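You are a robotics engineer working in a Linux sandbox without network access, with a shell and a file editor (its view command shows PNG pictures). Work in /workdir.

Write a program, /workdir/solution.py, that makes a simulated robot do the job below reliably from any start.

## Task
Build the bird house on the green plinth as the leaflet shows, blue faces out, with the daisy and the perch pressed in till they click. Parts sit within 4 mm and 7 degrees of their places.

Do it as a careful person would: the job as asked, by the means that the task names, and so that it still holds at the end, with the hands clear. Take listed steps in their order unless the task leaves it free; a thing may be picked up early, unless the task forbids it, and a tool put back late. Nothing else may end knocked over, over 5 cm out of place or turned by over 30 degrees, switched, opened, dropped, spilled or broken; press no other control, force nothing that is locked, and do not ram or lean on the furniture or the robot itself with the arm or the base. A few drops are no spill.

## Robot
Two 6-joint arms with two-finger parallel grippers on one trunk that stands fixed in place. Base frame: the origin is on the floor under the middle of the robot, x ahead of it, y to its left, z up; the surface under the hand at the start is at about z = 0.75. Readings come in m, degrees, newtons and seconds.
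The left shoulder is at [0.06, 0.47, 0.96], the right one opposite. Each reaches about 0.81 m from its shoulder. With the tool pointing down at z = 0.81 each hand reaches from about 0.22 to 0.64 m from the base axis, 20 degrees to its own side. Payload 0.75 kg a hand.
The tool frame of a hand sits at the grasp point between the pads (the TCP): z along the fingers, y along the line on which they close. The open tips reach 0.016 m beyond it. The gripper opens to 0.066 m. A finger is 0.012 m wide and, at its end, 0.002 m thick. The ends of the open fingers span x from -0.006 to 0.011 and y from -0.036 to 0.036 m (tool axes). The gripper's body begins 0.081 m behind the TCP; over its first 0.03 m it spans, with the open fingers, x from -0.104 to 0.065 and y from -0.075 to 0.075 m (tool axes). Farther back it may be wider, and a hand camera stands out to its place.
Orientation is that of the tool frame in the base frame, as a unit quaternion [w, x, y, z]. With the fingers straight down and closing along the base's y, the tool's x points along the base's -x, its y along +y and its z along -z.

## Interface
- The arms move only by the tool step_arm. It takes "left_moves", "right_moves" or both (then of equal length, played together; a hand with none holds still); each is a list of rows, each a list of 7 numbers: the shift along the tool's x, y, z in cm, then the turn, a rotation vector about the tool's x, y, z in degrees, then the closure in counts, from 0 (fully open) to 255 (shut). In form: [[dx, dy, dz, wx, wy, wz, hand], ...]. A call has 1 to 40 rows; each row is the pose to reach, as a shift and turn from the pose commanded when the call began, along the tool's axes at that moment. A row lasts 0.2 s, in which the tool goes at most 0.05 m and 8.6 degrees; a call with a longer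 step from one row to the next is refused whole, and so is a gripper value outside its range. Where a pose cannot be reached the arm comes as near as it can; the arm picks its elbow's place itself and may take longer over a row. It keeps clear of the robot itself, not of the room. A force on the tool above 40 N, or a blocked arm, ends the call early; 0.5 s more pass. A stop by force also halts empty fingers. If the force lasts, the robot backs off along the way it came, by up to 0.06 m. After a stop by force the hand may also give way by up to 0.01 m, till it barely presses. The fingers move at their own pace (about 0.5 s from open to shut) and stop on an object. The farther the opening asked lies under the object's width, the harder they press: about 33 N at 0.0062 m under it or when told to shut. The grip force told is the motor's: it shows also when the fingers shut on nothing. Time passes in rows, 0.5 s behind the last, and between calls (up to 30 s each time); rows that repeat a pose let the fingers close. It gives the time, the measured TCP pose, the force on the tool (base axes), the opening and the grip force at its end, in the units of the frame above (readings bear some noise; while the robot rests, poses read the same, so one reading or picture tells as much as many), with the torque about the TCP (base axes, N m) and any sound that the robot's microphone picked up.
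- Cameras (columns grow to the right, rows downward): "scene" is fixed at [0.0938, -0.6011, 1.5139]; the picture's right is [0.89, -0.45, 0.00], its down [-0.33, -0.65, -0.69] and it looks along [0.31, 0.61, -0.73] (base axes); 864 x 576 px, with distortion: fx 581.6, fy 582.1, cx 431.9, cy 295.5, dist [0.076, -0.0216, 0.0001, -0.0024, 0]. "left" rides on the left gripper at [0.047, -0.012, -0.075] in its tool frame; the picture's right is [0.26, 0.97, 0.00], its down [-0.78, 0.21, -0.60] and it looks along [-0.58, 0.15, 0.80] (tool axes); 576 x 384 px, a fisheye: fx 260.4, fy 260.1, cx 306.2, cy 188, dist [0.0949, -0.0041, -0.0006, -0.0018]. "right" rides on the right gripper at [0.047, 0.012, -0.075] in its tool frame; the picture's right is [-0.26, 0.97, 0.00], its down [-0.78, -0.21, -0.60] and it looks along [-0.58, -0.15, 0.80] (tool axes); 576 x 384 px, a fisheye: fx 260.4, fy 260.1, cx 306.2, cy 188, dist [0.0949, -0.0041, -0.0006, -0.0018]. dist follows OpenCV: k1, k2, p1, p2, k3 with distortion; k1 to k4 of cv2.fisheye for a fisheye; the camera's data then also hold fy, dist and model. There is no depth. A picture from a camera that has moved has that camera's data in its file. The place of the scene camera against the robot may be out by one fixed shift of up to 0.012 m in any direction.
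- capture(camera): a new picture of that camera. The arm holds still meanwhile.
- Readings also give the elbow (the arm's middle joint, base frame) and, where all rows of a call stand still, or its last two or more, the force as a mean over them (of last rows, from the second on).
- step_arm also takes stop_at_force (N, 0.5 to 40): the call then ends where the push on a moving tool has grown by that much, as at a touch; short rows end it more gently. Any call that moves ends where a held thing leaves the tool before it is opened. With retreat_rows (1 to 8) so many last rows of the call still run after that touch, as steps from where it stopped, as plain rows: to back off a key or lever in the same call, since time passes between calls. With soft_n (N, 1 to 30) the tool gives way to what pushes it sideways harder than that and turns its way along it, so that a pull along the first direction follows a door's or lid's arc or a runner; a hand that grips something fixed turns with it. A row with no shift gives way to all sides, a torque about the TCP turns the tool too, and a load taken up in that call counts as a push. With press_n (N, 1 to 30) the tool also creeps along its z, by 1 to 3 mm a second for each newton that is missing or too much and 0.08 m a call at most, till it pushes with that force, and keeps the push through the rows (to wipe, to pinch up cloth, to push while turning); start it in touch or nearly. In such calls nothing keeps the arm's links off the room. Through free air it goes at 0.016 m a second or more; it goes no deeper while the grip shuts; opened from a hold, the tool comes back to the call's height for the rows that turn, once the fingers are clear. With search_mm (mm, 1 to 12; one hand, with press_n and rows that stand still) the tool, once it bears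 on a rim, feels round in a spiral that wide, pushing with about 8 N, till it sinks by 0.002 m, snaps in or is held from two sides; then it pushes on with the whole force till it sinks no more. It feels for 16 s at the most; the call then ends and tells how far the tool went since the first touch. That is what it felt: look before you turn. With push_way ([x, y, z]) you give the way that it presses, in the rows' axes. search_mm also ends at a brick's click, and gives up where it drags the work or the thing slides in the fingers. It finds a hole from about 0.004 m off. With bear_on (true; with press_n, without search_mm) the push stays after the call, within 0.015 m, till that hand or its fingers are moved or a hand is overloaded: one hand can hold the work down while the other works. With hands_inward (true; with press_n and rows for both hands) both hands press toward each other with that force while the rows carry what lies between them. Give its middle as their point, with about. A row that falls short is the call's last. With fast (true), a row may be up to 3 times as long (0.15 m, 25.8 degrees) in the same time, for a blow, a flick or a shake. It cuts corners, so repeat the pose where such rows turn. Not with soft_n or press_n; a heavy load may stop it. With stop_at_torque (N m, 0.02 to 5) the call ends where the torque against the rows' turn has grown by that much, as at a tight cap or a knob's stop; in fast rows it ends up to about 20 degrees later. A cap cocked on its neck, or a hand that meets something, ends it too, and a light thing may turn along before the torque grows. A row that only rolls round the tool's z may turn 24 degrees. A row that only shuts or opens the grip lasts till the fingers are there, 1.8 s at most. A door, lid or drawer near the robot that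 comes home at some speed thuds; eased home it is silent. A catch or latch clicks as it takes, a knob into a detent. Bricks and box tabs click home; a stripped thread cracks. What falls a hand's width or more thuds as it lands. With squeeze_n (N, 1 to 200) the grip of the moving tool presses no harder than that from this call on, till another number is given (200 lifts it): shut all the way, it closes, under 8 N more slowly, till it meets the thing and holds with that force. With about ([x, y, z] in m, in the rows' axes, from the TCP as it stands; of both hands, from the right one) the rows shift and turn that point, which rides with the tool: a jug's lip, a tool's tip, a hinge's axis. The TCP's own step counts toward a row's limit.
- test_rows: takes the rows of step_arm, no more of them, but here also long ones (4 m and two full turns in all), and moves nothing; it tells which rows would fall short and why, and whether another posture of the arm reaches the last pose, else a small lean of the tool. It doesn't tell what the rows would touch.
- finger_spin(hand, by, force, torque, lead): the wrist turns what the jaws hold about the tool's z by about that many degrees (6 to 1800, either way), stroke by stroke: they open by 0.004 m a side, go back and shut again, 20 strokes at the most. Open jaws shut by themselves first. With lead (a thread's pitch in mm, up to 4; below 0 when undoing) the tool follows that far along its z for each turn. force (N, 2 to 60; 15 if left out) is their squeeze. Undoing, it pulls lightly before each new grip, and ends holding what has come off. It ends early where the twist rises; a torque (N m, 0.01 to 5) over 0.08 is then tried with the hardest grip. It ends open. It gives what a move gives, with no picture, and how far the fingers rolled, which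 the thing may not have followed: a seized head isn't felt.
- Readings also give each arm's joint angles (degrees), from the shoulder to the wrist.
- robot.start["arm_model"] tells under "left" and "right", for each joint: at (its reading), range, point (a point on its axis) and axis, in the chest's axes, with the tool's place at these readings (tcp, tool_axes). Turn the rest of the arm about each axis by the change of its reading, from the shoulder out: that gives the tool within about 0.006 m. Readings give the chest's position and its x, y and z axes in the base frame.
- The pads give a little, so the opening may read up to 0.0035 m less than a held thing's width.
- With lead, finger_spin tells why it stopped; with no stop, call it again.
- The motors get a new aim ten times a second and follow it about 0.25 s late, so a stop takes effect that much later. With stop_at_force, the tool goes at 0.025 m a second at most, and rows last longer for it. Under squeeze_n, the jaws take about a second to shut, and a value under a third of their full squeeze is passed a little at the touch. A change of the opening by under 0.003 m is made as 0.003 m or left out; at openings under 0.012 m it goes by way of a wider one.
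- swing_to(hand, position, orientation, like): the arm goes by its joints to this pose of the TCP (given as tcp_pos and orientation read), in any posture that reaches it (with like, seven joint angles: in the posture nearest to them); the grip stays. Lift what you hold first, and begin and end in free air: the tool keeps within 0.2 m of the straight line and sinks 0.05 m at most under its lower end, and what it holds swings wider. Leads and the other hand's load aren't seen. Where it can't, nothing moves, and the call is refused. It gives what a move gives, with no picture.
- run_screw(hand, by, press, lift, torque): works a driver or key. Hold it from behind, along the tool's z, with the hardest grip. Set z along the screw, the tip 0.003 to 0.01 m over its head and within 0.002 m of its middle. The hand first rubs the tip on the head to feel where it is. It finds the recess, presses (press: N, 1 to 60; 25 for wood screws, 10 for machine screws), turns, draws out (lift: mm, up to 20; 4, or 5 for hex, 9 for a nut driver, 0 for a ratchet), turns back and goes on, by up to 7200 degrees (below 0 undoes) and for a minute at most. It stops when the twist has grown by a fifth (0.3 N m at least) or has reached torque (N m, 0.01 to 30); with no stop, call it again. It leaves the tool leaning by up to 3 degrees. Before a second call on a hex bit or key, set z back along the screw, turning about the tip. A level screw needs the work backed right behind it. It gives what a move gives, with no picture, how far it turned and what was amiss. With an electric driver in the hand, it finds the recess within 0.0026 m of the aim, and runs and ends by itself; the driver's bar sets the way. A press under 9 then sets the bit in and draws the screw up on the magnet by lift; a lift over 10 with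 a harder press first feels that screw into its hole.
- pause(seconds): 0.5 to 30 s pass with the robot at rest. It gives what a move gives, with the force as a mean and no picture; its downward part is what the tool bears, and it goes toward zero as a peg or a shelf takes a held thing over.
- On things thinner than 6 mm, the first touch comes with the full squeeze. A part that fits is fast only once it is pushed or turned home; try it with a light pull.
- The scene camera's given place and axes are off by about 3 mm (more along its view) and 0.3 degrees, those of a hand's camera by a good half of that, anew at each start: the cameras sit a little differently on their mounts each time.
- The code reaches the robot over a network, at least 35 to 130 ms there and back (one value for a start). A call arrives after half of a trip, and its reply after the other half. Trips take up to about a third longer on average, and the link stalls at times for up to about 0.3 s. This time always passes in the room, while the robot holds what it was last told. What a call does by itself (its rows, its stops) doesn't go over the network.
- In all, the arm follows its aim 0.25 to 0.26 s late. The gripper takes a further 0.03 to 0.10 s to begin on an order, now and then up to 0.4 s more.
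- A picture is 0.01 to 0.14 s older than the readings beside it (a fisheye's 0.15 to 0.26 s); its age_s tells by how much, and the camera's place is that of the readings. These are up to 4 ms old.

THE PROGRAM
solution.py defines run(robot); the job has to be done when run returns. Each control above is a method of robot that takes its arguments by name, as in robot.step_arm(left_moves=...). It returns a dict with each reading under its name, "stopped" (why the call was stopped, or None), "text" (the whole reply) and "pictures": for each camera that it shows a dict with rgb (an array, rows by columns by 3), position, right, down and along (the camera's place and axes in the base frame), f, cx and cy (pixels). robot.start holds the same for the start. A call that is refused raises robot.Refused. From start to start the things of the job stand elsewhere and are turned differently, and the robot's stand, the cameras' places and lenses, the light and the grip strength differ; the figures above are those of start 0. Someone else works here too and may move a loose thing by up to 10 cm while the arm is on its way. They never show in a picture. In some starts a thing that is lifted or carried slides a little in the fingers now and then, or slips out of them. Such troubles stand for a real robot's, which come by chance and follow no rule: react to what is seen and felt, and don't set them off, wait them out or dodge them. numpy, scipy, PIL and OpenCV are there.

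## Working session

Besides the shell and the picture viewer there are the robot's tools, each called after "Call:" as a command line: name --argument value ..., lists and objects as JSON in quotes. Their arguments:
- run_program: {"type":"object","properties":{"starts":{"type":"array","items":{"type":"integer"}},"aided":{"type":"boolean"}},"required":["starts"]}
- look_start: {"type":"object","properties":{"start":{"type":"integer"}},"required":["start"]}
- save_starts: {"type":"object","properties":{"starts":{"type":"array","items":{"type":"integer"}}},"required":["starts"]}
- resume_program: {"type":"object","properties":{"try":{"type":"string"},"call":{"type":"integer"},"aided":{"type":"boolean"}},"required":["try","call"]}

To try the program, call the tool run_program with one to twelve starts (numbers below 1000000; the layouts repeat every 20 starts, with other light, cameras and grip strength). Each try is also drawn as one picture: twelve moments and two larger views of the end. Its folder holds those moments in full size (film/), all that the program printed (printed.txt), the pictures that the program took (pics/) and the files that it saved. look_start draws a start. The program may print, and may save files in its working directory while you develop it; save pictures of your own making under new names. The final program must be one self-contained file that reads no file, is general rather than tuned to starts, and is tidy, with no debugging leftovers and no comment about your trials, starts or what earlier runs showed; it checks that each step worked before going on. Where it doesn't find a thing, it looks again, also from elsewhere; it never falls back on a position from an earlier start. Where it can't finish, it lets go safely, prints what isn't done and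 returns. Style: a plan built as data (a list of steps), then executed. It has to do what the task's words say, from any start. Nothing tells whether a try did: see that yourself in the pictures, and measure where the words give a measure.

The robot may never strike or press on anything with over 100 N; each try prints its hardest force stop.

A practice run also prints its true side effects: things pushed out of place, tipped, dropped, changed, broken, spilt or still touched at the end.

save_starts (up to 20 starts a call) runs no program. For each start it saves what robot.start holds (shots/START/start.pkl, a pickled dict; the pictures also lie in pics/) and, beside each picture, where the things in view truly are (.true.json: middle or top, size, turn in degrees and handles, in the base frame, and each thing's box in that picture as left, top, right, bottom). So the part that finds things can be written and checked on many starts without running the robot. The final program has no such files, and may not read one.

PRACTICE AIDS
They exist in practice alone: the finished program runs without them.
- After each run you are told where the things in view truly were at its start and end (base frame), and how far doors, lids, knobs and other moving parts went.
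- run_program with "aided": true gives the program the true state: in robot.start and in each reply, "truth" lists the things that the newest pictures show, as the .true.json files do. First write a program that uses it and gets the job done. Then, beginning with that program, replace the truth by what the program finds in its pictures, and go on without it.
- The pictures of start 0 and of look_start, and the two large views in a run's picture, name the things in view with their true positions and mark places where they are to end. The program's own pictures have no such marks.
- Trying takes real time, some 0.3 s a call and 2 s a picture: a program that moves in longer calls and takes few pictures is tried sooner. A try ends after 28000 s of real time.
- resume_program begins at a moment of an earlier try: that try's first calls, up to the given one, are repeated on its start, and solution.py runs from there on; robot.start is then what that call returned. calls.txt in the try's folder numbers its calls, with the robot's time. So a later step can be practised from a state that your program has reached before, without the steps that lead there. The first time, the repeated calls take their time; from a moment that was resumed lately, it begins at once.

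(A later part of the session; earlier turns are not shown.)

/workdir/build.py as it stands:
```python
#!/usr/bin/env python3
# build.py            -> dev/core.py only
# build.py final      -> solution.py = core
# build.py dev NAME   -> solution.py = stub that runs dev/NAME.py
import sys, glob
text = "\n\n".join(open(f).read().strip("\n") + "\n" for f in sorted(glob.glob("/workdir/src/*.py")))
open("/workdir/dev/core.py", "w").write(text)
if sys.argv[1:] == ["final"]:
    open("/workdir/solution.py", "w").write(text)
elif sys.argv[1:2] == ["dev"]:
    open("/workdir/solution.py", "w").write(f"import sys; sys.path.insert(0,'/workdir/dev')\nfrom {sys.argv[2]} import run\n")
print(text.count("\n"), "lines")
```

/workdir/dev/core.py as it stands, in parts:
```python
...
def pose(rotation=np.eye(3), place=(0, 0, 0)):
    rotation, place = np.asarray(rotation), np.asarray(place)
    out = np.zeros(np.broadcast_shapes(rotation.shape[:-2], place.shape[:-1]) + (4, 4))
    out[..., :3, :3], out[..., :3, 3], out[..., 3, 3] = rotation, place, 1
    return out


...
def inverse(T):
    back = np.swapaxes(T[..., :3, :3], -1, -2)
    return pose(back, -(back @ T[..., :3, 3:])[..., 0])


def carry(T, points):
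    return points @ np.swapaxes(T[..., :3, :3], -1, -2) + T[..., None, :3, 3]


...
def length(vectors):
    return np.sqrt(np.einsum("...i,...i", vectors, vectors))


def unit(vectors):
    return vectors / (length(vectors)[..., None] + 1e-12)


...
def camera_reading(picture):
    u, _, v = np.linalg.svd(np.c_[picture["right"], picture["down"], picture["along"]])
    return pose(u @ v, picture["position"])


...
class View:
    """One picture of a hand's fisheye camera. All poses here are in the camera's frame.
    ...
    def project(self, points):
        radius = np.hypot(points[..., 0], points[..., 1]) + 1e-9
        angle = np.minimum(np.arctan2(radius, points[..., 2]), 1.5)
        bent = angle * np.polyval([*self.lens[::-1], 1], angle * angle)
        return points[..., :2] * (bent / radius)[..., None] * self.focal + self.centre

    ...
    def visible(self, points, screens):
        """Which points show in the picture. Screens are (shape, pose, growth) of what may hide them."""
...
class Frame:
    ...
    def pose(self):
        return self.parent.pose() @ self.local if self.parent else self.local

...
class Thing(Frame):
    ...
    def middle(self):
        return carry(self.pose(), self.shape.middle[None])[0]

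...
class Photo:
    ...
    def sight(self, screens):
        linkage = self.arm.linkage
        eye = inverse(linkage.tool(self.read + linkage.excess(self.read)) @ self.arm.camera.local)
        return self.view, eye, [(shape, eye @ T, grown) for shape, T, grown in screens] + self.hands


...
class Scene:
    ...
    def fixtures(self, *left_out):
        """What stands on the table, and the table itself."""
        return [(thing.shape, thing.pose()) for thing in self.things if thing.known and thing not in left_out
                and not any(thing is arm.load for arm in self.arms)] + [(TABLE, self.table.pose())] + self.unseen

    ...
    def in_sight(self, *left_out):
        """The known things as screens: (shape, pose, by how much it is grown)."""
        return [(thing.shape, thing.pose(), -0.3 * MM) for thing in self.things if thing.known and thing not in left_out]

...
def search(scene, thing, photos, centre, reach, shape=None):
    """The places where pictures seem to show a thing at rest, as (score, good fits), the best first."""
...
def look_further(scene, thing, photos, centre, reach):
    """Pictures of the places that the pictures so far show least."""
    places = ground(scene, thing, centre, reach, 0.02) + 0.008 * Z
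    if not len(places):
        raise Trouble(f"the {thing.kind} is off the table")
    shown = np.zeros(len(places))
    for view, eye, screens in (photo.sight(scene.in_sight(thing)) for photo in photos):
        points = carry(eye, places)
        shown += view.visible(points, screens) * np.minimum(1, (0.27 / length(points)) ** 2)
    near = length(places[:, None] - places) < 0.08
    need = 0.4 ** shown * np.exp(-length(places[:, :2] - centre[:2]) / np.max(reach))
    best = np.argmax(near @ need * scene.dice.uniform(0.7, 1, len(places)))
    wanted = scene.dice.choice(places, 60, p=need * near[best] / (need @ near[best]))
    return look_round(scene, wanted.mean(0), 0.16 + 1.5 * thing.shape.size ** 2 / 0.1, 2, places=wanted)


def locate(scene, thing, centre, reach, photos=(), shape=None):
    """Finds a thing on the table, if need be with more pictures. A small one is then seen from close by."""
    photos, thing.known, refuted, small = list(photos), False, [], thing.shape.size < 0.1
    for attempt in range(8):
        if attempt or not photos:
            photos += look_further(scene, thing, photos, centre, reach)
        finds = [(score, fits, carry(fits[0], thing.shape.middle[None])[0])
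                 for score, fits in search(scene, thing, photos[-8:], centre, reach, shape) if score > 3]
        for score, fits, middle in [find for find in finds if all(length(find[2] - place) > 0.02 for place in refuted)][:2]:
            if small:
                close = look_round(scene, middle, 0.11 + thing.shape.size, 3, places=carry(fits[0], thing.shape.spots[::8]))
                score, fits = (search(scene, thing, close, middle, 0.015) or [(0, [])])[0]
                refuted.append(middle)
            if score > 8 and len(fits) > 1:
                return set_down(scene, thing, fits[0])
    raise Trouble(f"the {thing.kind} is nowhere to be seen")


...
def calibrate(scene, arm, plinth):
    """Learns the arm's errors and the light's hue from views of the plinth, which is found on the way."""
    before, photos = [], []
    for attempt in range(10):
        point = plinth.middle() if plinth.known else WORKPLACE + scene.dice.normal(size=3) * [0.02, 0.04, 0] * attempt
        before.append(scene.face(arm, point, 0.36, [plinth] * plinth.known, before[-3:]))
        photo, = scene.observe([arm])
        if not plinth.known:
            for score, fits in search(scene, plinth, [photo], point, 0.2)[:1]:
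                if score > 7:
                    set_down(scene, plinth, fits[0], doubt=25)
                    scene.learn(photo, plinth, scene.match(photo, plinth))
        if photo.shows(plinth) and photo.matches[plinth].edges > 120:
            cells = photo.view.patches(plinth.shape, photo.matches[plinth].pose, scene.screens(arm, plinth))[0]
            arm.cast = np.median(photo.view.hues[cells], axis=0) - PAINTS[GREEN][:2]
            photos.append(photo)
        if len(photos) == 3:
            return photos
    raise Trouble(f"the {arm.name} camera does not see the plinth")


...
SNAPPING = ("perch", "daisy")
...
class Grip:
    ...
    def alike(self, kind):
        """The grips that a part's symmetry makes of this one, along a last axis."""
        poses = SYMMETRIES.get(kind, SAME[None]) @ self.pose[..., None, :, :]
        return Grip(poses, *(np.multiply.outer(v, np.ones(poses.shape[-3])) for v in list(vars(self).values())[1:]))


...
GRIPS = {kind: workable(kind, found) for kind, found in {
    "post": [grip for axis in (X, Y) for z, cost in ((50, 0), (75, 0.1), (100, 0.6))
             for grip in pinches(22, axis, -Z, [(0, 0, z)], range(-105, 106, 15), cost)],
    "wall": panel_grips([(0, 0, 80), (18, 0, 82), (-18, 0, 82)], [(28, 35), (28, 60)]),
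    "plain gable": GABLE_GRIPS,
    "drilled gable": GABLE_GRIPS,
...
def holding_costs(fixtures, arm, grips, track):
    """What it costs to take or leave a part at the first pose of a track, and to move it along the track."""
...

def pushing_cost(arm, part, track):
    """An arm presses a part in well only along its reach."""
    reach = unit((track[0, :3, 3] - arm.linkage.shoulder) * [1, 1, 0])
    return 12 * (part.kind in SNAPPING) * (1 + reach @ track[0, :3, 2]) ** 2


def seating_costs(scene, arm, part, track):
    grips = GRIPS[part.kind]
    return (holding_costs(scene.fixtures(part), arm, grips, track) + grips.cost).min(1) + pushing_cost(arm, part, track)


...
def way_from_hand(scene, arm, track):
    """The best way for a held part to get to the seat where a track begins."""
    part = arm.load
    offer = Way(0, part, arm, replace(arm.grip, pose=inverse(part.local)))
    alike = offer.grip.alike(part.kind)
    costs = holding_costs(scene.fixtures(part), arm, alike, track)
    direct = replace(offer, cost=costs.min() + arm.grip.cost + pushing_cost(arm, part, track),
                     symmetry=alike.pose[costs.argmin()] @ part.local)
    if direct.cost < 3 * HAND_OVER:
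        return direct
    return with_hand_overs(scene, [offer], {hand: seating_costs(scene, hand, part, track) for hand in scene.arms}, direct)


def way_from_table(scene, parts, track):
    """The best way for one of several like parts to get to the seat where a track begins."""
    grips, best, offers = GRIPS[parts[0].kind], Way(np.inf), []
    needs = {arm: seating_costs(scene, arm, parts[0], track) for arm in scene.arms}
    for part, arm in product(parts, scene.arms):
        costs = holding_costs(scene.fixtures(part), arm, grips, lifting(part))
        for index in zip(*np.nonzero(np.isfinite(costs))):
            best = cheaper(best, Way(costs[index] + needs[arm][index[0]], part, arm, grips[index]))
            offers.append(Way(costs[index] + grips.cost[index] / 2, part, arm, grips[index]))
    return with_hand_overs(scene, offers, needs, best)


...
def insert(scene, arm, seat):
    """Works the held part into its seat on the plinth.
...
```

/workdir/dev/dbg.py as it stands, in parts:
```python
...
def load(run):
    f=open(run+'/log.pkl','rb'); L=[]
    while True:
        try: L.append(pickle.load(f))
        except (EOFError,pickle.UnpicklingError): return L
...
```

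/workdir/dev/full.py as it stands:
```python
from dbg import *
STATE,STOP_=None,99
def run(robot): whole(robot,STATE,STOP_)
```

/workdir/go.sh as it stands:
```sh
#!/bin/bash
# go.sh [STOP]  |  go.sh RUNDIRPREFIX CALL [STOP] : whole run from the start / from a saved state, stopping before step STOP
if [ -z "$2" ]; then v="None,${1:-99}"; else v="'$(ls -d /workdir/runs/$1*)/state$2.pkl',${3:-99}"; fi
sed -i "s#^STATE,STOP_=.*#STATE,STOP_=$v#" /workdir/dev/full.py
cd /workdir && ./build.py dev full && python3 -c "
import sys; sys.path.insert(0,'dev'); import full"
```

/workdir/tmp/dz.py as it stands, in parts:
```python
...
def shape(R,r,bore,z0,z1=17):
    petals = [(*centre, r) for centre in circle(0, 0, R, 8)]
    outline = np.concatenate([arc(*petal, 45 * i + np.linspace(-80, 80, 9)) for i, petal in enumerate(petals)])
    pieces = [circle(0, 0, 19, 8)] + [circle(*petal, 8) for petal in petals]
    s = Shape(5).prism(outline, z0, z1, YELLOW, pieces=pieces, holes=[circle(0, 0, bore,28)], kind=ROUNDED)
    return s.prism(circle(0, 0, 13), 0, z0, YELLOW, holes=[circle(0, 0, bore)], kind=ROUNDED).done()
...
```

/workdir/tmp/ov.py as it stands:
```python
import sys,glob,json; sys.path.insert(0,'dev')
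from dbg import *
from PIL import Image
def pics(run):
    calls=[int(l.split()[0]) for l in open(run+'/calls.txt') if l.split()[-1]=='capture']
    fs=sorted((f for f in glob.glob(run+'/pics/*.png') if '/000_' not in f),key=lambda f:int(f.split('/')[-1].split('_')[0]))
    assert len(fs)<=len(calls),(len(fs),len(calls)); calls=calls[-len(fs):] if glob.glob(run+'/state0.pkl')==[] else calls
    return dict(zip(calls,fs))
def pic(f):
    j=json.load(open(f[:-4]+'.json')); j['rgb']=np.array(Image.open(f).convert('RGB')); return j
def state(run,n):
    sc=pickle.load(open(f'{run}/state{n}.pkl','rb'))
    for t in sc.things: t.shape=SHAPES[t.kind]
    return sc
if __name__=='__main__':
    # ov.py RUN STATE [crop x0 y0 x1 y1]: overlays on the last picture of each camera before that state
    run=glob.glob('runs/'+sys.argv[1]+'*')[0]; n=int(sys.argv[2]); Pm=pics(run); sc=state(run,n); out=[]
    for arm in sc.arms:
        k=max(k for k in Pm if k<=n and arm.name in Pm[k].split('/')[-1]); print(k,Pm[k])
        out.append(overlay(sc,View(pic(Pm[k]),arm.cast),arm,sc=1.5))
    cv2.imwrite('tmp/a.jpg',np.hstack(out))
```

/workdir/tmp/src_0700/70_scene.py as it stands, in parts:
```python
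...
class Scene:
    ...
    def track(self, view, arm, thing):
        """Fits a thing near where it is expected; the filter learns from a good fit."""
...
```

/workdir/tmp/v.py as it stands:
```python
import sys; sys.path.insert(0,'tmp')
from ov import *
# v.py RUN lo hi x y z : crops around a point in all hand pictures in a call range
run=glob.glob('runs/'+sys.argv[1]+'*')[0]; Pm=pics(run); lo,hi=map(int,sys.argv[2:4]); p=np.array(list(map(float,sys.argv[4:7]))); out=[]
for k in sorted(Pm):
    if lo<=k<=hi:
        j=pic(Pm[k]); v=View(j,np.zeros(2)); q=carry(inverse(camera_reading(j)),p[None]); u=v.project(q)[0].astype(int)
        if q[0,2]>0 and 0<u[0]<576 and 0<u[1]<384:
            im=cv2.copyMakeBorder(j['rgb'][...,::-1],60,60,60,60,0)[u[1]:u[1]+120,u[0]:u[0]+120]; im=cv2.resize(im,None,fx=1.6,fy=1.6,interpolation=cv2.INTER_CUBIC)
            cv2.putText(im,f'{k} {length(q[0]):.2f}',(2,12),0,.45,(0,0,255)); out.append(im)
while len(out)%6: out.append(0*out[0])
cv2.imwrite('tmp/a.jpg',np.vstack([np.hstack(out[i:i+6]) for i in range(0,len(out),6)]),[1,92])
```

```bash
cd /workdir; python3 - <<'E'
import sys; sys.path.insert(0,'tmp'); from ed import sub
sub('76','''def pushing_cost(arm, part, track):
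    """An arm presses a part in well only along its reach."""
    reach = unit((track[0, :3, 3] - arm.linkage.shoulder) * [1, 1, 0])
    return 12 * (part.kind in SNAPPING) * (1 + reach @ track[0, :3, 2]) ** 2


def seating_costs(scene, arm, part, track):
    grips = GRIPS[part.kind]
    return (holding_costs(scene.fixtures(part), arm, grips, track) + grips.cost).min(1) + pushing_cost(arm, part, track)
''','''def fitting_costs(scene, arm, part, grips, track):
    """What it costs to fit a part by each grip. A push fit needs more room, and an arm that pushes along its reach."""
    costs = holding_costs(scene.fixtures(part), arm, grips, track) + grips.cost
    reach = unit((track[0, :3, 3] - arm.linkage.shoulder) * [1, 1, 0])
    return 2 * costs + 12 * (1 + reach @ track[0, :3, 2]) ** 2 if part.kind in SNAPPING else costs


def seating_needs(scene, part, track):
    """For each arm, the cost of fitting a part by each row of its grips."""
    return {arm: fitting_costs(scene, arm, part, GRIPS[part.kind], track).min(1) for arm in scene.arms}
''')
sub('76','''    costs = holding_costs(scene.fixtures(part), arm, alike, track)
    direct = replace(offer, cost=costs.min() + arm.grip.cost + pushing_cost(arm, part, track),
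                     symmetry=alike.pose[costs.argmin()] @ part.local)
''','''    costs = fitting_costs(scene, arm, part, alike, track)
    direct = replace(offer, cost=costs.min(), symmetry=alike.pose[costs.argmin()] @ part.local)
''')
sub('76','''[offer], {hand: seating_costs(scene, hand, part, track) for hand in scene.arms}, direct)''','''[offer], seating_needs(scene, part, track), direct)''')
sub('76','''    needs = {arm: seating_costs(scene, arm, parts[0], track) for arm in scene.arms}
''','''    needs = seating_needs(scene, parts[0], track)
''')
sub('72','''    shown = np.zeros(len(places))
    for view, eye, screens in (photo.sight(scene.in_sight(thing)) for photo in photos):
        points = carry(eye, places)
        shown += view.visible(points, screens) * np.minimum(1, (0.27 / length(points)) ** 2)
    near = length(places[:, None] - places) < 0.08
    need = 0.4 ** shown * np.exp(''','''    looks, distance = np.zeros(len(places)), 0.17 + 14 * thing.shape.size ** 2
    for view, eye, screens in (photo.sight(scene.in_sight(thing)) for photo in photos):
        points = carry(eye, places)
        looks += view.visible(points, screens) * np.minimum(1, (1.25 * distance / length(points)) ** 3)
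    near = length(places[:, None] - places) < 0.08
    need = 0.4 ** looks * np.exp(''')
sub('72','''wanted.mean(0), 0.16 + 1.5 * thing.shape.size ** 2 / 0.1, 2, places=wanted)''','''wanted.mean(0), distance, 2, places=wanted)''')
sub('72','''        finds = [(score, fits, carry(fits[0], thing.shape.middle[None])[0])
                 for score, fits in search(scene, thing, photos[-8:], centre, reach, shape) if score > 3]
''','''        latest = photos[-2 if small and attempt else -8:]
        finds = [(score, fits, carry(fits[0], thing.shape.middle[None])[0])
                 for score, fits in search(scene, thing, latest, centre, reach, shape) if score > 2.5]
''')
sub('72','''    for attempt in range(8):
        if attempt or not''','''    for attempt in range(10):
        if attempt or not''')
E
grep -n "seating_costs\|pushing_cost" src/* dev/*.py tmp/p*.py | grep -v core.py; ./go.sh; cat tmp/p7.py; timeout 500 python3 tmp/p7.py 10 0 2 3 4 17
```

```text
tmp/p3.py:9:    cols=[seating_costs(sc,a,part,track) for a in sc.arms]+[holding_costs(sc,sc.arms[1],part,g.poses,g.widths,lifting(part)).min(1)]
tmp/p4.py:24:        v=seating_costs(sc,a,part,track)
tmp/p5.py:14:            pl.put(sc.table,P(x,y,.75,yaw),spread(.1,.1)); c=(pk+seating_costs(sc,a,part,rising(pl.pose()@SEATS[I][1],0,.005,.02))).min()
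tmp/p6.py:13:        out.append(f(seating_costs(sc,a,part,rising(pl.pose()@SEATS[9][1],0,.005,.02)))+f'{g[0]:3.0f}')
2418 lines
import sys,time; sys.path.insert(0,'tmp')
from p4 import *
I0=int(sys.argv[1])
for n in map(int,sys.argv[2:]):
    sc,pl=setup(n,I0); g=pl.pose(); s=f'{n:2d} ({g[0,3]:.2f} {g[1,3]:+.2f} {heading(g)/DEG:3.0f}) '
    for k,T in SEATS[I0:]:
        parts=[t for t in sc.all(k) if t.parent is not pl]; d=FITS[k].depth*MM; t0=time.time(); track=rising(pl.pose()@T,0,d/2,d+.012)
        w=way_from_table(sc,parts,track)
        if w.part is None: s+=k[:2]+':NONE '; parts[0].put(pl,pl.pose()@T,spread(.1,.1)); continue
        s+=f"{k[:2]}{w.cost:.0f}{w.arm.name[0]}"+(f'w{w.grip.width*1e3:.0f}' if k in('fence','perch') else ''); part=w.part
        for _ in range(3):
            if w.next_grip is None: break
            a=sc.other(w.arm); w.arm.load=None; a.load=part; a.grip=w.next_grip; part.put(a.hand,a.hand.pose()@inverse(a.grip.pose),spread(.1,.1))
            s+='>'+(f'w{a.grip.width*1e3:.0f}' if k in('fence','perch') else ''); w=way_from_hand(sc,a,track)
            if not np.isfinite(w.cost): s+='STUCK'; break
        for a in sc.arms: a.load=None
        s+=(f'({time.time()-t0:.0f}s) ' if time.time()-t0>6 else ' ')
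        part.put(pl,pl.pose()@T,spread(.1,.1))
    print(s,flush=True)
 0 (0.37 +0.05 -16) fe2rw6 fe3rw60 ro1r 
 2 (0.37 +0.05 -15) fe2rw6 fe3rw60 ro1r 
 3 (0.47 +0.04 -69) fe4rw60 fe2rw6 ro1r 
 4 (0.37 -0.10 -10) fe2rw6 fe2rw6 ro1r 
17 (0.35 +0.00  -2) fe2rw6 fe3rw60 ro1r 
```

```bash
cd /workdir; (timeout 560 python3 tmp/p7.py 8 0 2 3 4 17 > tmp/a.txt &  timeout 560 python3 tmp/p7.py 8 13 14 15 11 10 > tmp/b.txt; wait); cat tmp/a.txt tmp/b.txt
```

```text
 0 (0.37 +0.05 -16) pe7rw16 da9r fe2rw6 fe3rw60 ro1r 
 2 (0.37 +0.05 -15) pe:NONE da9r fe2rw6 fe3rw60 ro1r 
 3 (0.47 +0.04 -69) pe7rw11 da8r fe4rw60 fe2rw6 ro1r 
 4 (0.37 -0.10 -10) pe:NONE da13r fe2rw6 fe2rw6 ro1r 
17 (0.35 +0.00  -2) pe20rw49>w11>w16(8s) da12r fe2rw6 fe3rw60 ro1r 
13 (0.35 +0.12 -11) pe14rw11>w49>w11(9s) da13r fe2rw6 fe4rw60 ro1r 
14 (0.35 -0.04 -19) pe15rw16 da15r fe4rw6 fe2rw6 ro1r 
15 (0.35 +0.05   1) pe3rw11 da12r fe2rw6 fe3rw60 ro1r 
11 (0.37 +0.01 -18) pe6rw11 da9r fe2rw6 fe2rw6 ro1r 
10 (0.37 +0.05 -15) pe7rw11 da9r fe2rw6 fe3rw60 ro1r 
```

```bash
cd /workdir; sed -n '/^def draw_lamp/,/^def /p' src/20*; ls runs/013_start2/pics | tail -3; python3 - <<'E'
import json
for n in (2,4):
    for t in json.load(open(f'/workdir/shots/{n}/pics/000_scene.true.json'))['things']:
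        if any(w in t['name'] for w in ('perch','lamp','key','board','fence')): print(n,{k:v for k,v in t.items() if k in('name','centre','size','yaw','tilt')})
E
python3 - <<'E'
import sys,glob,json; sys.path.insert(0,'/workdir/dev')
from dbg import *
from PIL import Image
out=[]
for n in (2,4):
    p=np.array([t for t in json.load(open(f'/workdir/shots/{n}/pics/000_scene.true.json'))['things'] if 'perch' in t['name']][0]['centre']); c=[]
    for f in glob.glob(f'/workdir/runs/013_start{n}/pics/*right.png'):
        j=json.load(open(f[:-4]+'.json')); j['rgb']=np.array(Image.open(f).convert('RGB')); v=View(j,np.zeros(2)); q=carry(inverse(camera_reading(j)),p[None]); u=v.project(q)[0].astype(int)
        if q[0,2]>0 and 20<u[0]<556 and 20<u[1]<364: c.append((length(q[0]),cv2.resize(cv2.copyMakeBorder(j['rgb'][...,::-1],80,80,80,80,0)[u[1]:u[1]+160,u[0]:u[0]+160],None,fx=2,fy=2,interpolation=cv2.INTER_CUBIC)))
    c=[x[1] for x in sorted(c,key=lambda x:x[0])[:4]]; out.append(np.hstack((c+[0*c[0]]*4)[:4]))
cv2.imwrite('/workdir/tmp/a.jpg',np.vstack(out))
E
```

```text
def draw_lamp():
    """The lamp is known by its display and its two keys."""
    def rounded(width, depth, radius):
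        corners = rectangle(0, 0, width - 2 * radius, depth - 2 * radius)
        return np.concatenate([arc(*at, radius, 90 * i + np.array([180, 210, 240, 270])) for i, at in enumerate(corners)])

    marks = [rectangle(0, -8, 30, 16), circle(-15, -43, 9.3, 12), circle(15, -43, 9.3, 12)]
    lamp = Shape(30).solid(np.r_[level(rounded(224, 196, 45), 0), level(rounded(216, 192, 45), 70),
                                 level(rounded(184, 170, 35), 99)])
    for mark in marks:
        for a, b in zip(mark, np.roll(mark, -1, 0)):
            lamp.edge(SAME, [*a, 99], [*b, 99], Z, Z)
        lamp.spot(SAME, level(0.3 * mark.mean(0) + 0.7 * mark, 99), Z, BLACK)
    lamp.spot(SAME, level(circle(0, -30, 45, 24), 99), Z, WHITE)
    return lamp


SHAPES = {name: shape.done() for name, shape in {
    "plinth": draw_plinth(),
    "post": draw_post(),
    "wall": draw_wall(),
    "plain gable": draw_gable([], (-26, -8.7, 8.7, 26)),
    "drilled gable": draw_gable([circle(0, 70, 13.7), circle(0, 25, 4.4, 12)], (-26, 26)),
    "fence": draw_fence(),
    "daisy": draw_daisy(),
    "perch": draw_perch(),
    "roof": draw_roof(),
    "leaflet": draw_leaflet(),
    "lamp": draw_lamp(),
    **dict(zip(("left board", "right board"), draw_boards())),
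}.items()}
038_right.png
042_right.json
042_right.png
2 {'name': 'picket fence', 'centre': [0.42, -0.335, 0.792], 'size': [0.06, 0.006, 0.058], 'yaw': -90.0, 'tilt': 0}
2 {'name': 'picket fence', 'centre': [0.473, -0.335, 0.792], 'size': [0.06, 0.006, 0.058], 'yaw': -90.0, 'tilt': 0}
2 {'name': 'perch peg', 'centre': [0.53, -0.392, 0.758], 'size': [0.016, 0.016, 0.049], 'yaw': 141.0, 'tilt': 90}
2 {'name': 'parts board', 'centre': [0.415, -0.235, 0.761], 'size': [0.3, 0.21, 0.023], 'yaw': -90.0, 'tilt': 0}
4 {'name': 'picket fence', 'centre': [0.373, -0.479, 0.792], 'size': [0.06, 0.006, 0.058], 'yaw': -92.0, 'tilt': 0}
4 {'name': 'picket fence', 'centre': [0.426, -0.481, 0.792], 'size': [0.06, 0.006, 0.058], 'yaw': -92.0, 'tilt': 0}
4 {'name': 'perch peg', 'centre': [0.471, -0.546, 0.758], 'size': [0.016, 0.016, 0.049], 'yaw': -51.0, 'tilt': 90}
4 {'name': 'parts board', 'centre': [0.372, -0.379, 0.761], 'size': [0.3, 0.21, 0.023], 'yaw': -92.0, 'tilt': 0}
```

View /workdir/tmp/a.jpg

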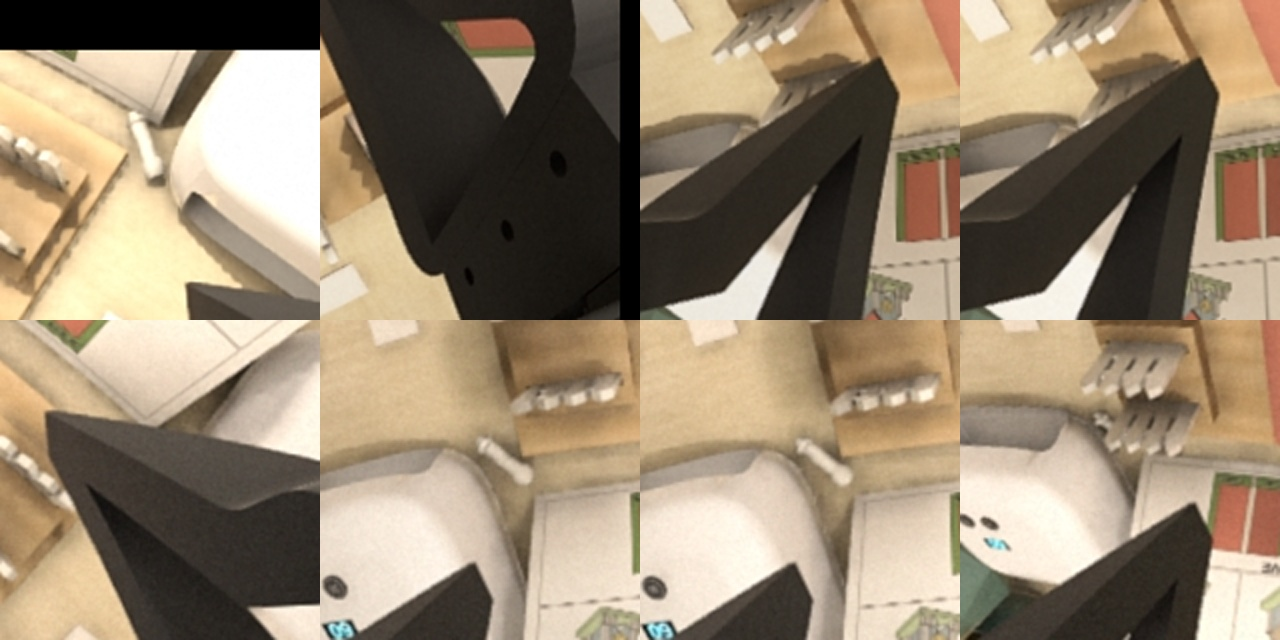

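```bash
cd /workdir; ./go.sh
```

```text
2418 lines
```

Call:
run_program --starts '[60,62,63,64,75,77]' --aided true

```text
start 60: the program ran to its end; ended at 1652 s after 919 calls; force stops 0; side effects: none; picture: runs/048_start60/film.png
truly, at the start (base frame, m): bird house plinth middle [0.429, 0.044, 0.763], turned -77.0 degrees; grooved post middle [0.387, 0.292, 0.82], turned -84.0 degrees; grooved post middle [0.467, 0.3, 0.82], turned 6.0 degrees; grooved post middle [0.394, 0.227, 0.82], turned -84.0 degrees; grooved post middle [0.474, 0.236, 0.82], turned -174.0 degrees; side wall middle [0.343, 0.408, 0.81], turned -84.0 degrees; side wall middle [0.39, 0.413, 0.81], turned -84.0 degrees; drilled gable middle [0.442, 0.418, 0.841], turned -84.0 degrees; plain gable middle [0.487, 0.423, 0.841], turned -84.0 degrees; picket fence middle [0.438, -0.333, 0.792], turned -90.0 degrees; picket fence middle [0.491, -0.333, 0.792], turned -90.0 degrees; pitched roof middle [0.452, -0.173, 0.809], turned -90.0 degrees; daisy ring middle [0.364, -0.285, 0.767], turned -90.0 degrees; perch peg middle [0.351, -0.373, 0.767], turned 79.0 degrees; parts board middle [0.432, -0.233, 0.761], turned -90.0 degrees; parts board middle [0.423, 0.336, 0.765], turned -84.0 degrees
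truly, at the end (base frame, m): bird house plinth middle [0.38, 0.057, 0.763], turned -13.0 degrees; grooved post middle [0.443, 0.11, 0.814], turned 167.0 degrees; grooved post middle [0.323, 0.034, 0.813], turned -13.0 degrees; grooved post middle [0.345, 0.132, 0.813], turned -102.0 degrees; grooved post middle [0.421, 0.012, 0.813], turned 77.0 degrees; side wall middle [0.334, 0.084, 0.823], turned -102.0 degrees; drilled gable middle [0.372, 0.023, 0.854], turned -13.0 degrees; plain gable middle [0.394, 0.121, 0.854], turned 168.0 degrees; picket fence middle [0.31, 0.0, 0.785], turned -13.0 degrees; picket fence middle [0.419, -0.024, 0.785], turned -13.0 degrees; pitched roof middle [0.383, 0.071, 0.908], turned -12.0 degrees; daisy ring middle [0.371, 0.016, 0.847], turned 167.0 degrees; perch peg middle [0.368, 0.001, 0.802], turned 168.0 degrees; art brush middle [0.29, -0.54, 0.755], turned -90.0 degrees; gel swatch tile middle [0.39, -0.45, 0.751], turned -90.0 degrees; gel swatch tile middle [0.39, -0.54, 0.751], turned -90.0 degrees
truly, parts that move: thirty second key slides from 0 (shut) to 2 (open) mm: -0 at the start, -0 to -0 on the way, -0 at the end; sixty second key slides from 0 (shut) to 2 (open) mm: -0 at the start, -0 to -0 on the way, -0 at the end
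fit a perch to the drilled gable: the perch cannot be tilted over its place
left []

start 62: the program ran to its end; ended at 1511 s after 842 calls; force stops 0; side effects: none; picture: runs/048_start62/film.png
truly, at the start (base frame, m): bird house plinth middle [0.402, 0.054, 0.763], turned 110.0 degrees; grooved post middle [0.368, 0.31, 0.82], turned -79.0 degrees; grooved post middle [0.447, 0.325, 0.82], turned 11.0 degrees; grooved post middle [0.38, 0.246, 0.82], turned -79.0 degrees; grooved post middle [0.459, 0.261, 0.82], turned -169.0 degrees; side wall middle [0.314, 0.422, 0.81], turned -79.0 degrees; side wall middle [0.361, 0.431, 0.81], turned -79.0 degrees; drilled gable middle [0.412, 0.44, 0.841], turned -79.0 degrees; plain gable middle [0.456, 0.449, 0.841], turned -79.0 degrees; picket fence middle [0.42, -0.335, 0.792], turned -90.0 degrees; picket fence middle [0.473, -0.335, 0.792], turned -90.0 degrees; pitched roof middle [0.435, -0.175, 0.809], turned -90.0 degrees; daisy ring middle [0.347, -0.287, 0.767], turned -90.0 degrees; perch peg middle [0.53, -0.392, 0.758], turned 141.0 degrees; parts board middle [0.4, 0.357, 0.765], turned -79.0 degrees; parts board middle [0.415, -0.235, 0.761], turned -90.0 degrees
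truly, at the end (base frame, m): bird house plinth middle [0.368, 0.051, 0.763], turned -12.0 degrees; grooved post middle [0.41, 0.006, 0.813], turned 78.0 degrees; grooved post middle [0.431, 0.104, 0.813], turned 168.0 degrees; grooved post middle [0.312, 0.028, 0.813], turned -11.0 degrees; grooved post middle [0.333, 0.125, 0.813], turned -102.0 degrees; side wall middle [0.322, 0.078, 0.823], turned -102.0 degrees; drilled gable middle [0.362, 0.017, 0.854], turned -13.0 degrees; plain gable middle [0.383, 0.115, 0.854], turned 168.0 degrees; picket fence middle [0.299, -0.006, 0.785], turned -12.0 degrees; picket fence middle [0.408, -0.03, 0.785], turned -12.0 degrees; pitched roof middle [0.373, 0.065, 0.908], turned -12.0 degrees; daisy ring middle [0.361, 0.01, 0.847], turned 167.0 degrees; perch peg middle [0.357, -0.005, 0.802], turned 169.0 degrees; art brush middle [0.29, -0.54, 0.755], turned -90.0 degrees; gel swatch tile middle [0.39, -0.45, 0.751], turned -90.0 degrees; parts board middle [0.4, 0.357, 0.765], turned -79.0 degrees
truly, parts that move: thirty second key slides from 0 (shut) to 2 (open) mm: -0 at the start, -0 to -0 on the way, -0 at the end; sixty second key slides from 0 (shut) to 2 (open) mm: -0 at the start, -0 to -0 on the way, -0 at the end
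left []

start 63: the program ran to its end; ended at 1640 s after 917 calls; force stops 0; side effects: none; picture: runs/048_start63/film.png
truly, at the start (base frame, m): bird house plinth middle [0.495, 0.05, 0.763], turned -90.0 degrees; grooved post middle [0.418, 0.276, 0.82], turned -87.0 degrees; grooved post middle [0.497, 0.281, 0.82], turned 3.0 degrees; grooved post middle [0.421, 0.211, 0.82], turned -87.0 degrees; grooved post middle [0.501, 0.216, 0.82], turned -177.0 degrees; side wall middle [0.378, 0.394, 0.81], turned -87.0 degrees; side wall middle [0.426, 0.397, 0.81], turned -87.0 degrees; drilled gable middle [0.478, 0.4, 0.841], turned -87.0 degrees; plain gable middle [0.523, 0.402, 0.841], turned -87.0 degrees; picket fence middle [0.482, -0.338, 0.792], turned -91.0 degrees; picket fence middle [0.535, -0.339, 0.792], turned -91.0 degrees; pitched roof middle [0.434, -0.167, 0.809], turned -106.0 degrees; daisy ring middle [0.439, -0.306, 0.767], turned 177.0 degrees; perch peg middle [0.451, -0.359, 0.767], turned 3.0 degrees; parts board middle [0.479, -0.238, 0.761], turned -91.0 degrees; leaflet middle [0.7, -0.19, 0.883], turned -90.0 degrees
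truly, at the end (base frame, m): bird house plinth middle [0.404, 0.045, 0.763], turned -22.0 degrees; grooved post middle [0.382, 0.124, 0.813], turned -112.0 degrees; grooved post middle [0.344, 0.031, 0.813], turned -22.0 degrees; grooved post middle [0.474, 0.087, 0.813], turned 158.0 degrees; grooved post middle [0.437, -0.007, 0.814], turned 68.0 degrees; drilled gable middle [0.391, 0.012, 0.854], turned -22.0 degrees; plain gable middle [0.428, 0.105, 0.854], turned 159.0 degrees; picket fence middle [0.325, 0.0, 0.785], turned 158.0 degrees; picket fence middle [0.429, -0.042, 0.785], turned -22.0 degrees; pitched roof middle [0.409, 0.057, 0.909], turned -22.0 degrees; daisy ring middle [0.388, 0.006, 0.847], turned -22.0 degrees; perch peg middle [0.382, -0.009, 0.802], turned -23.0 degrees; art brush middle [0.34, -0.54, 0.755], turned -90.0 degrees; gel swatch tile middle [0.44, -0.45, 0.751], turned -90.0 degrees; gel swatch tile middle [0.44, -0.54, 0.751], turned -90.0 degrees; parts board middle [0.455, 0.319, 0.765], turned -87.0 degrees
truly, parts that move: thirty second key slides from 0 (shut) to 2 (open) mm: -0 at the start, -0 to -0 on the way, -0 at the end; sixty second key slides from 0 (shut) to 2 (open) mm: -0 at the start, -0 to -0 on the way, -0 at the end
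fit a daisy to the drilled gable: the daisy is not where it was
left []

start 64: the program ran to its end; ended at 1610 s after 838 calls; force stops 0; side effects: none; picture: runs/048_start64/film.png
truly, at the start (base frame, m): bird house plinth middle [0.395, -0.1, 0.763], turned -90.0 degrees; grooved post middle [0.284, 0.142, 0.82], turned -92.0 degrees; grooved post middle [0.364, 0.139, 0.82], turned -2.0 degrees; grooved post middle [0.282, 0.077, 0.82], turned -92.0 degrees; grooved post middle [0.362, 0.074, 0.82], turned 178.0 degrees; side wall middle [0.255, 0.263, 0.81], turned -92.0 degrees; side wall middle [0.303, 0.261, 0.81], turned -92.0 degrees; drilled gable middle [0.355, 0.259, 0.841], turned -92.0 degrees; plain gable middle [0.401, 0.258, 0.841], turned -92.0 degrees; picket fence middle [0.373, -0.479, 0.792], turned -92.0 degrees; picket fence middle [0.426, -0.481, 0.792], turned -92.0 degrees; pitched roof middle [0.394, -0.319, 0.809], turned -92.0 degrees; daisy ring middle [0.302, -0.428, 0.767], turned -92.0 degrees; perch peg middle [0.471, -0.546, 0.758], turned -51.0 degrees; leaflet middle [0.602, -0.322, 0.883], turned -91.0 degrees; parts board middle [0.325, 0.18, 0.765], turned -92.0 degrees
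truly, at the end (base frame, m): bird house plinth middle [0.371, -0.094, 0.763], turned -27.0 degrees; grooved post middle [0.31, -0.103, 0.813], turned -26.0 degrees; grooved post middle [0.399, -0.148, 0.813], turned 63.0 degrees; grooved post middle [0.356, -0.013, 0.813], turned -117.0 degrees; grooved post middle [0.445, -0.059, 0.813], turned 153.0 degrees; drilled gable middle [0.355, -0.126, 0.854], turned -27.0 degrees; plain gable middle [0.401, -0.036, 0.854], turned 153.0 degrees; picket fence middle [0.389, -0.183, 0.785], turned -27.0 degrees; picket fence middle [0.288, -0.132, 0.785], turned 153.0 degrees; pitched roof middle [0.378, -0.081, 0.908], turned -27.0 degrees; daisy ring middle [0.352, -0.132, 0.847], turned 152.0 degrees; perch peg middle [0.345, -0.145, 0.802], turned 152.0 degrees; parts board middle [0.371, -0.379, 0.761], turned -92.0 degrees; gel swatch tile middle [0.34, -0.6, 0.751], turned -90.0 degrees; thirty second key middle [0.507, -0.659, 0.849], slid to -0.0 (shut 0.0, open 0.002); medium paper leaf middle [0.505, 0.5, 0.752], its own corners [[0.497, 0.536, 0.751], [0.485, 0.491, 0.758], [0.517, 0.472, 0.753], [0.526, 0.507, 0.758]], 100% lying open
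truly, parts that move: thirty second key slides from 0 (shut) to 2 (open) mm: -0 at the start, -0 to -0 on the way, -0 at the end; sixty second key slides from 0 (shut) to 2 (open) mm: -0 at the start, -0 to -0 on the way, -0 at the end
left []

start 75: the program ran to its end; ended at 1597 s after 870 calls; force stops 0; side effects: house fence1 is still touched; house post2 is still touched; house front is still touched; picture: runs/048_start75/film.png
truly, at the start (base frame, m): bird house plinth middle [0.395, 0.05, 0.763], turned -90.0 degrees; grooved post middle [0.328, 0.289, 0.82], turned -76.0 degrees; grooved post middle [0.405, 0.308, 0.82], turned 14.0 degrees; grooved post middle [0.343, 0.226, 0.82], turned -76.0 degrees; grooved post middle [0.421, 0.245, 0.82], turned -166.0 degrees; side wall middle [0.268, 0.398, 0.81], turned -76.0 degrees; side wall middle [0.314, 0.409, 0.81], turned -76.0 degrees; drilled gable middle [0.365, 0.422, 0.841], turned -76.0 degrees; plain gable middle [0.409, 0.433, 0.841], turned -76.0 degrees; picket fence middle [0.363, -0.321, 0.792], turned -85.0 degrees; picket fence middle [0.416, -0.316, 0.792], turned -85.0 degrees; pitched roof middle [0.364, -0.16, 0.809], turned -85.0 degrees; daisy ring middle [0.286, -0.28, 0.767], turned -85.0 degrees; perch peg middle [0.294, -0.347, 0.79], turned -85.0 degrees; parts board middle [0.357, 0.338, 0.765], turned -76.0 degrees; parts board middle [0.349, -0.222, 0.761], turned -85.0 degrees
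truly, at the end (base frame, m): bird house plinth middle [0.402, 0.095, 0.763], turned 7.0 degrees; grooved post middle [0.457, 0.068, 0.814], turned 97.0 degrees; grooved post middle [0.444, 0.166, 0.814], turned -173.0 degrees; grooved post middle [0.356, 0.057, 0.814], turned 7.0 degrees; grooved post middle [0.344, 0.155, 0.814], turned -83.0 degrees; side wall middle [0.35, 0.107, 0.825], turned -83.0 degrees; side wall middle [0.45, 0.118, 0.824], turned 98.0 degrees; drilled gable middle [0.407, 0.064, 0.854], turned 6.0 degrees; plain gable middle [0.393, 0.162, 0.854], turned -174.0 degrees; picket fence middle [0.363, -0.321, 0.792], turned -85.0 degrees; picket fence middle [0.354, 0.018, 0.79], turned -172.0 degrees; pitched roof middle [0.364, -0.16, 0.809], turned -85.0 degrees; daisy ring middle [0.408, 0.057, 0.847], turned 6.0 degrees; perch peg middle [0.409, 0.039, 0.802], turned 7.0 degrees; parts board middle [0.349, -0.222, 0.761], turned -85.0 degrees; leaflet middle [0.598, -0.19, 0.883], turned -91.0 degrees
truly, parts that move: thirty second key slides from 0 (shut) to 2 (open) mm: -0 at the start, -0 to -0 on the way, -0 at the end; sixty second key slides from 0 (shut) to 2 (open) mm: -0 at the start, -0 to -0 on the way, -0 at the end
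fit a fence to the plinth: the fence does not go in
fit a fence to the plinth: the hands find no grip that suits the fence
fit a fence to the plinth: the hands find no grip that suits the fence
fit a fence to the plinth: the hands find no grip that suits the fence
fit a fence to the plinth: the hands find no grip that suits the fence

start 77: the program ran to its end; ended at 1731 s after 942 calls; force stops 0; side effects: none; picture: runs/048_start77/film.png
truly, at the start (base frame, m): bird house plinth middle [0.316, -0.023, 0.763], turned -91.0 degrees; grooved post middle [0.301, 0.252, 0.82], turned -93.0 degrees; grooved post middle [0.38, 0.248, 0.82], turned -3.0 degrees; grooved post middle [0.297, 0.188, 0.82], turned -93.0 degrees; grooved post middle [0.377, 0.183, 0.82], turned 177.0 degrees; side wall middle [0.274, 0.374, 0.81], turned -93.0 degrees; side wall middle [0.322, 0.372, 0.81], turned -93.0 degrees; drilled gable middle [0.374, 0.369, 0.841], turned -93.0 degrees; plain gable middle [0.42, 0.367, 0.841], turned -93.0 degrees; picket fence middle [0.37, -0.385, 0.792], turned -90.0 degrees; picket fence middle [0.423, -0.385, 0.792], turned -90.0 degrees; pitched roof middle [0.385, -0.225, 0.809], turned -90.0 degrees; daisy ring middle [0.297, -0.337, 0.767], turned -90.0 degrees; perch peg middle [0.45, -0.393, 0.767], turned 175.0 degrees; parts board middle [0.343, 0.29, 0.765], turned -93.0 degrees; parts board middle [0.365, -0.285, 0.761], turned -90.0 degrees
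truly, at the end (base frame, m): bird house plinth middle [0.333, 0.01, 0.763], turned -17.0 degrees; grooved post middle [0.371, -0.038, 0.813], turned 74.0 degrees; grooved post middle [0.399, 0.059, 0.813], turned 163.0 degrees; grooved post middle [0.275, -0.009, 0.813], turned -16.0 degrees; grooved post middle [0.304, 0.087, 0.813], turned -106.0 degrees; side wall middle [0.289, 0.04, 0.823], turned -106.0 degrees; drilled gable middle [0.323, -0.024, 0.854], turned -17.0 degrees; plain gable middle [0.352, 0.073, 0.854], turned 164.0 degrees; picket fence middle [0.367, -0.074, 0.785], turned -17.0 degrees; picket fence middle [0.259, -0.042, 0.785], turned -17.0 degrees; pitched roof middle [0.338, 0.025, 0.908], turned -16.0 degrees; perch peg middle [0.317, -0.045, 0.802], turned 163.0 degrees; gel swatch tile middle [0.34, -0.5, 0.751], turned -90.0 degrees; thirty second key middle [0.507, -0.559, 0.849], slid to -0.0 (shut 0.0, open 0.002); sixty second key middle [0.507, -0.589, 0.849], slid to -0.0 (shut 0.0, open 0.002); gel swatch tile middle [0.34, -0.59, 0.751], turned -90.0 degrees
truly, parts that move: thirty second key slides from 0 (shut) to 2 (open) mm: -0 at the start, -0 to -0 on the way, -0 at the end; sixty second key slides from 0 (shut) to 2 (open) mm: -0 at the start, -0 to -0 on the way, -0 at the end
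fit a perch to the drilled gable: the perch is not where it was
left []
```

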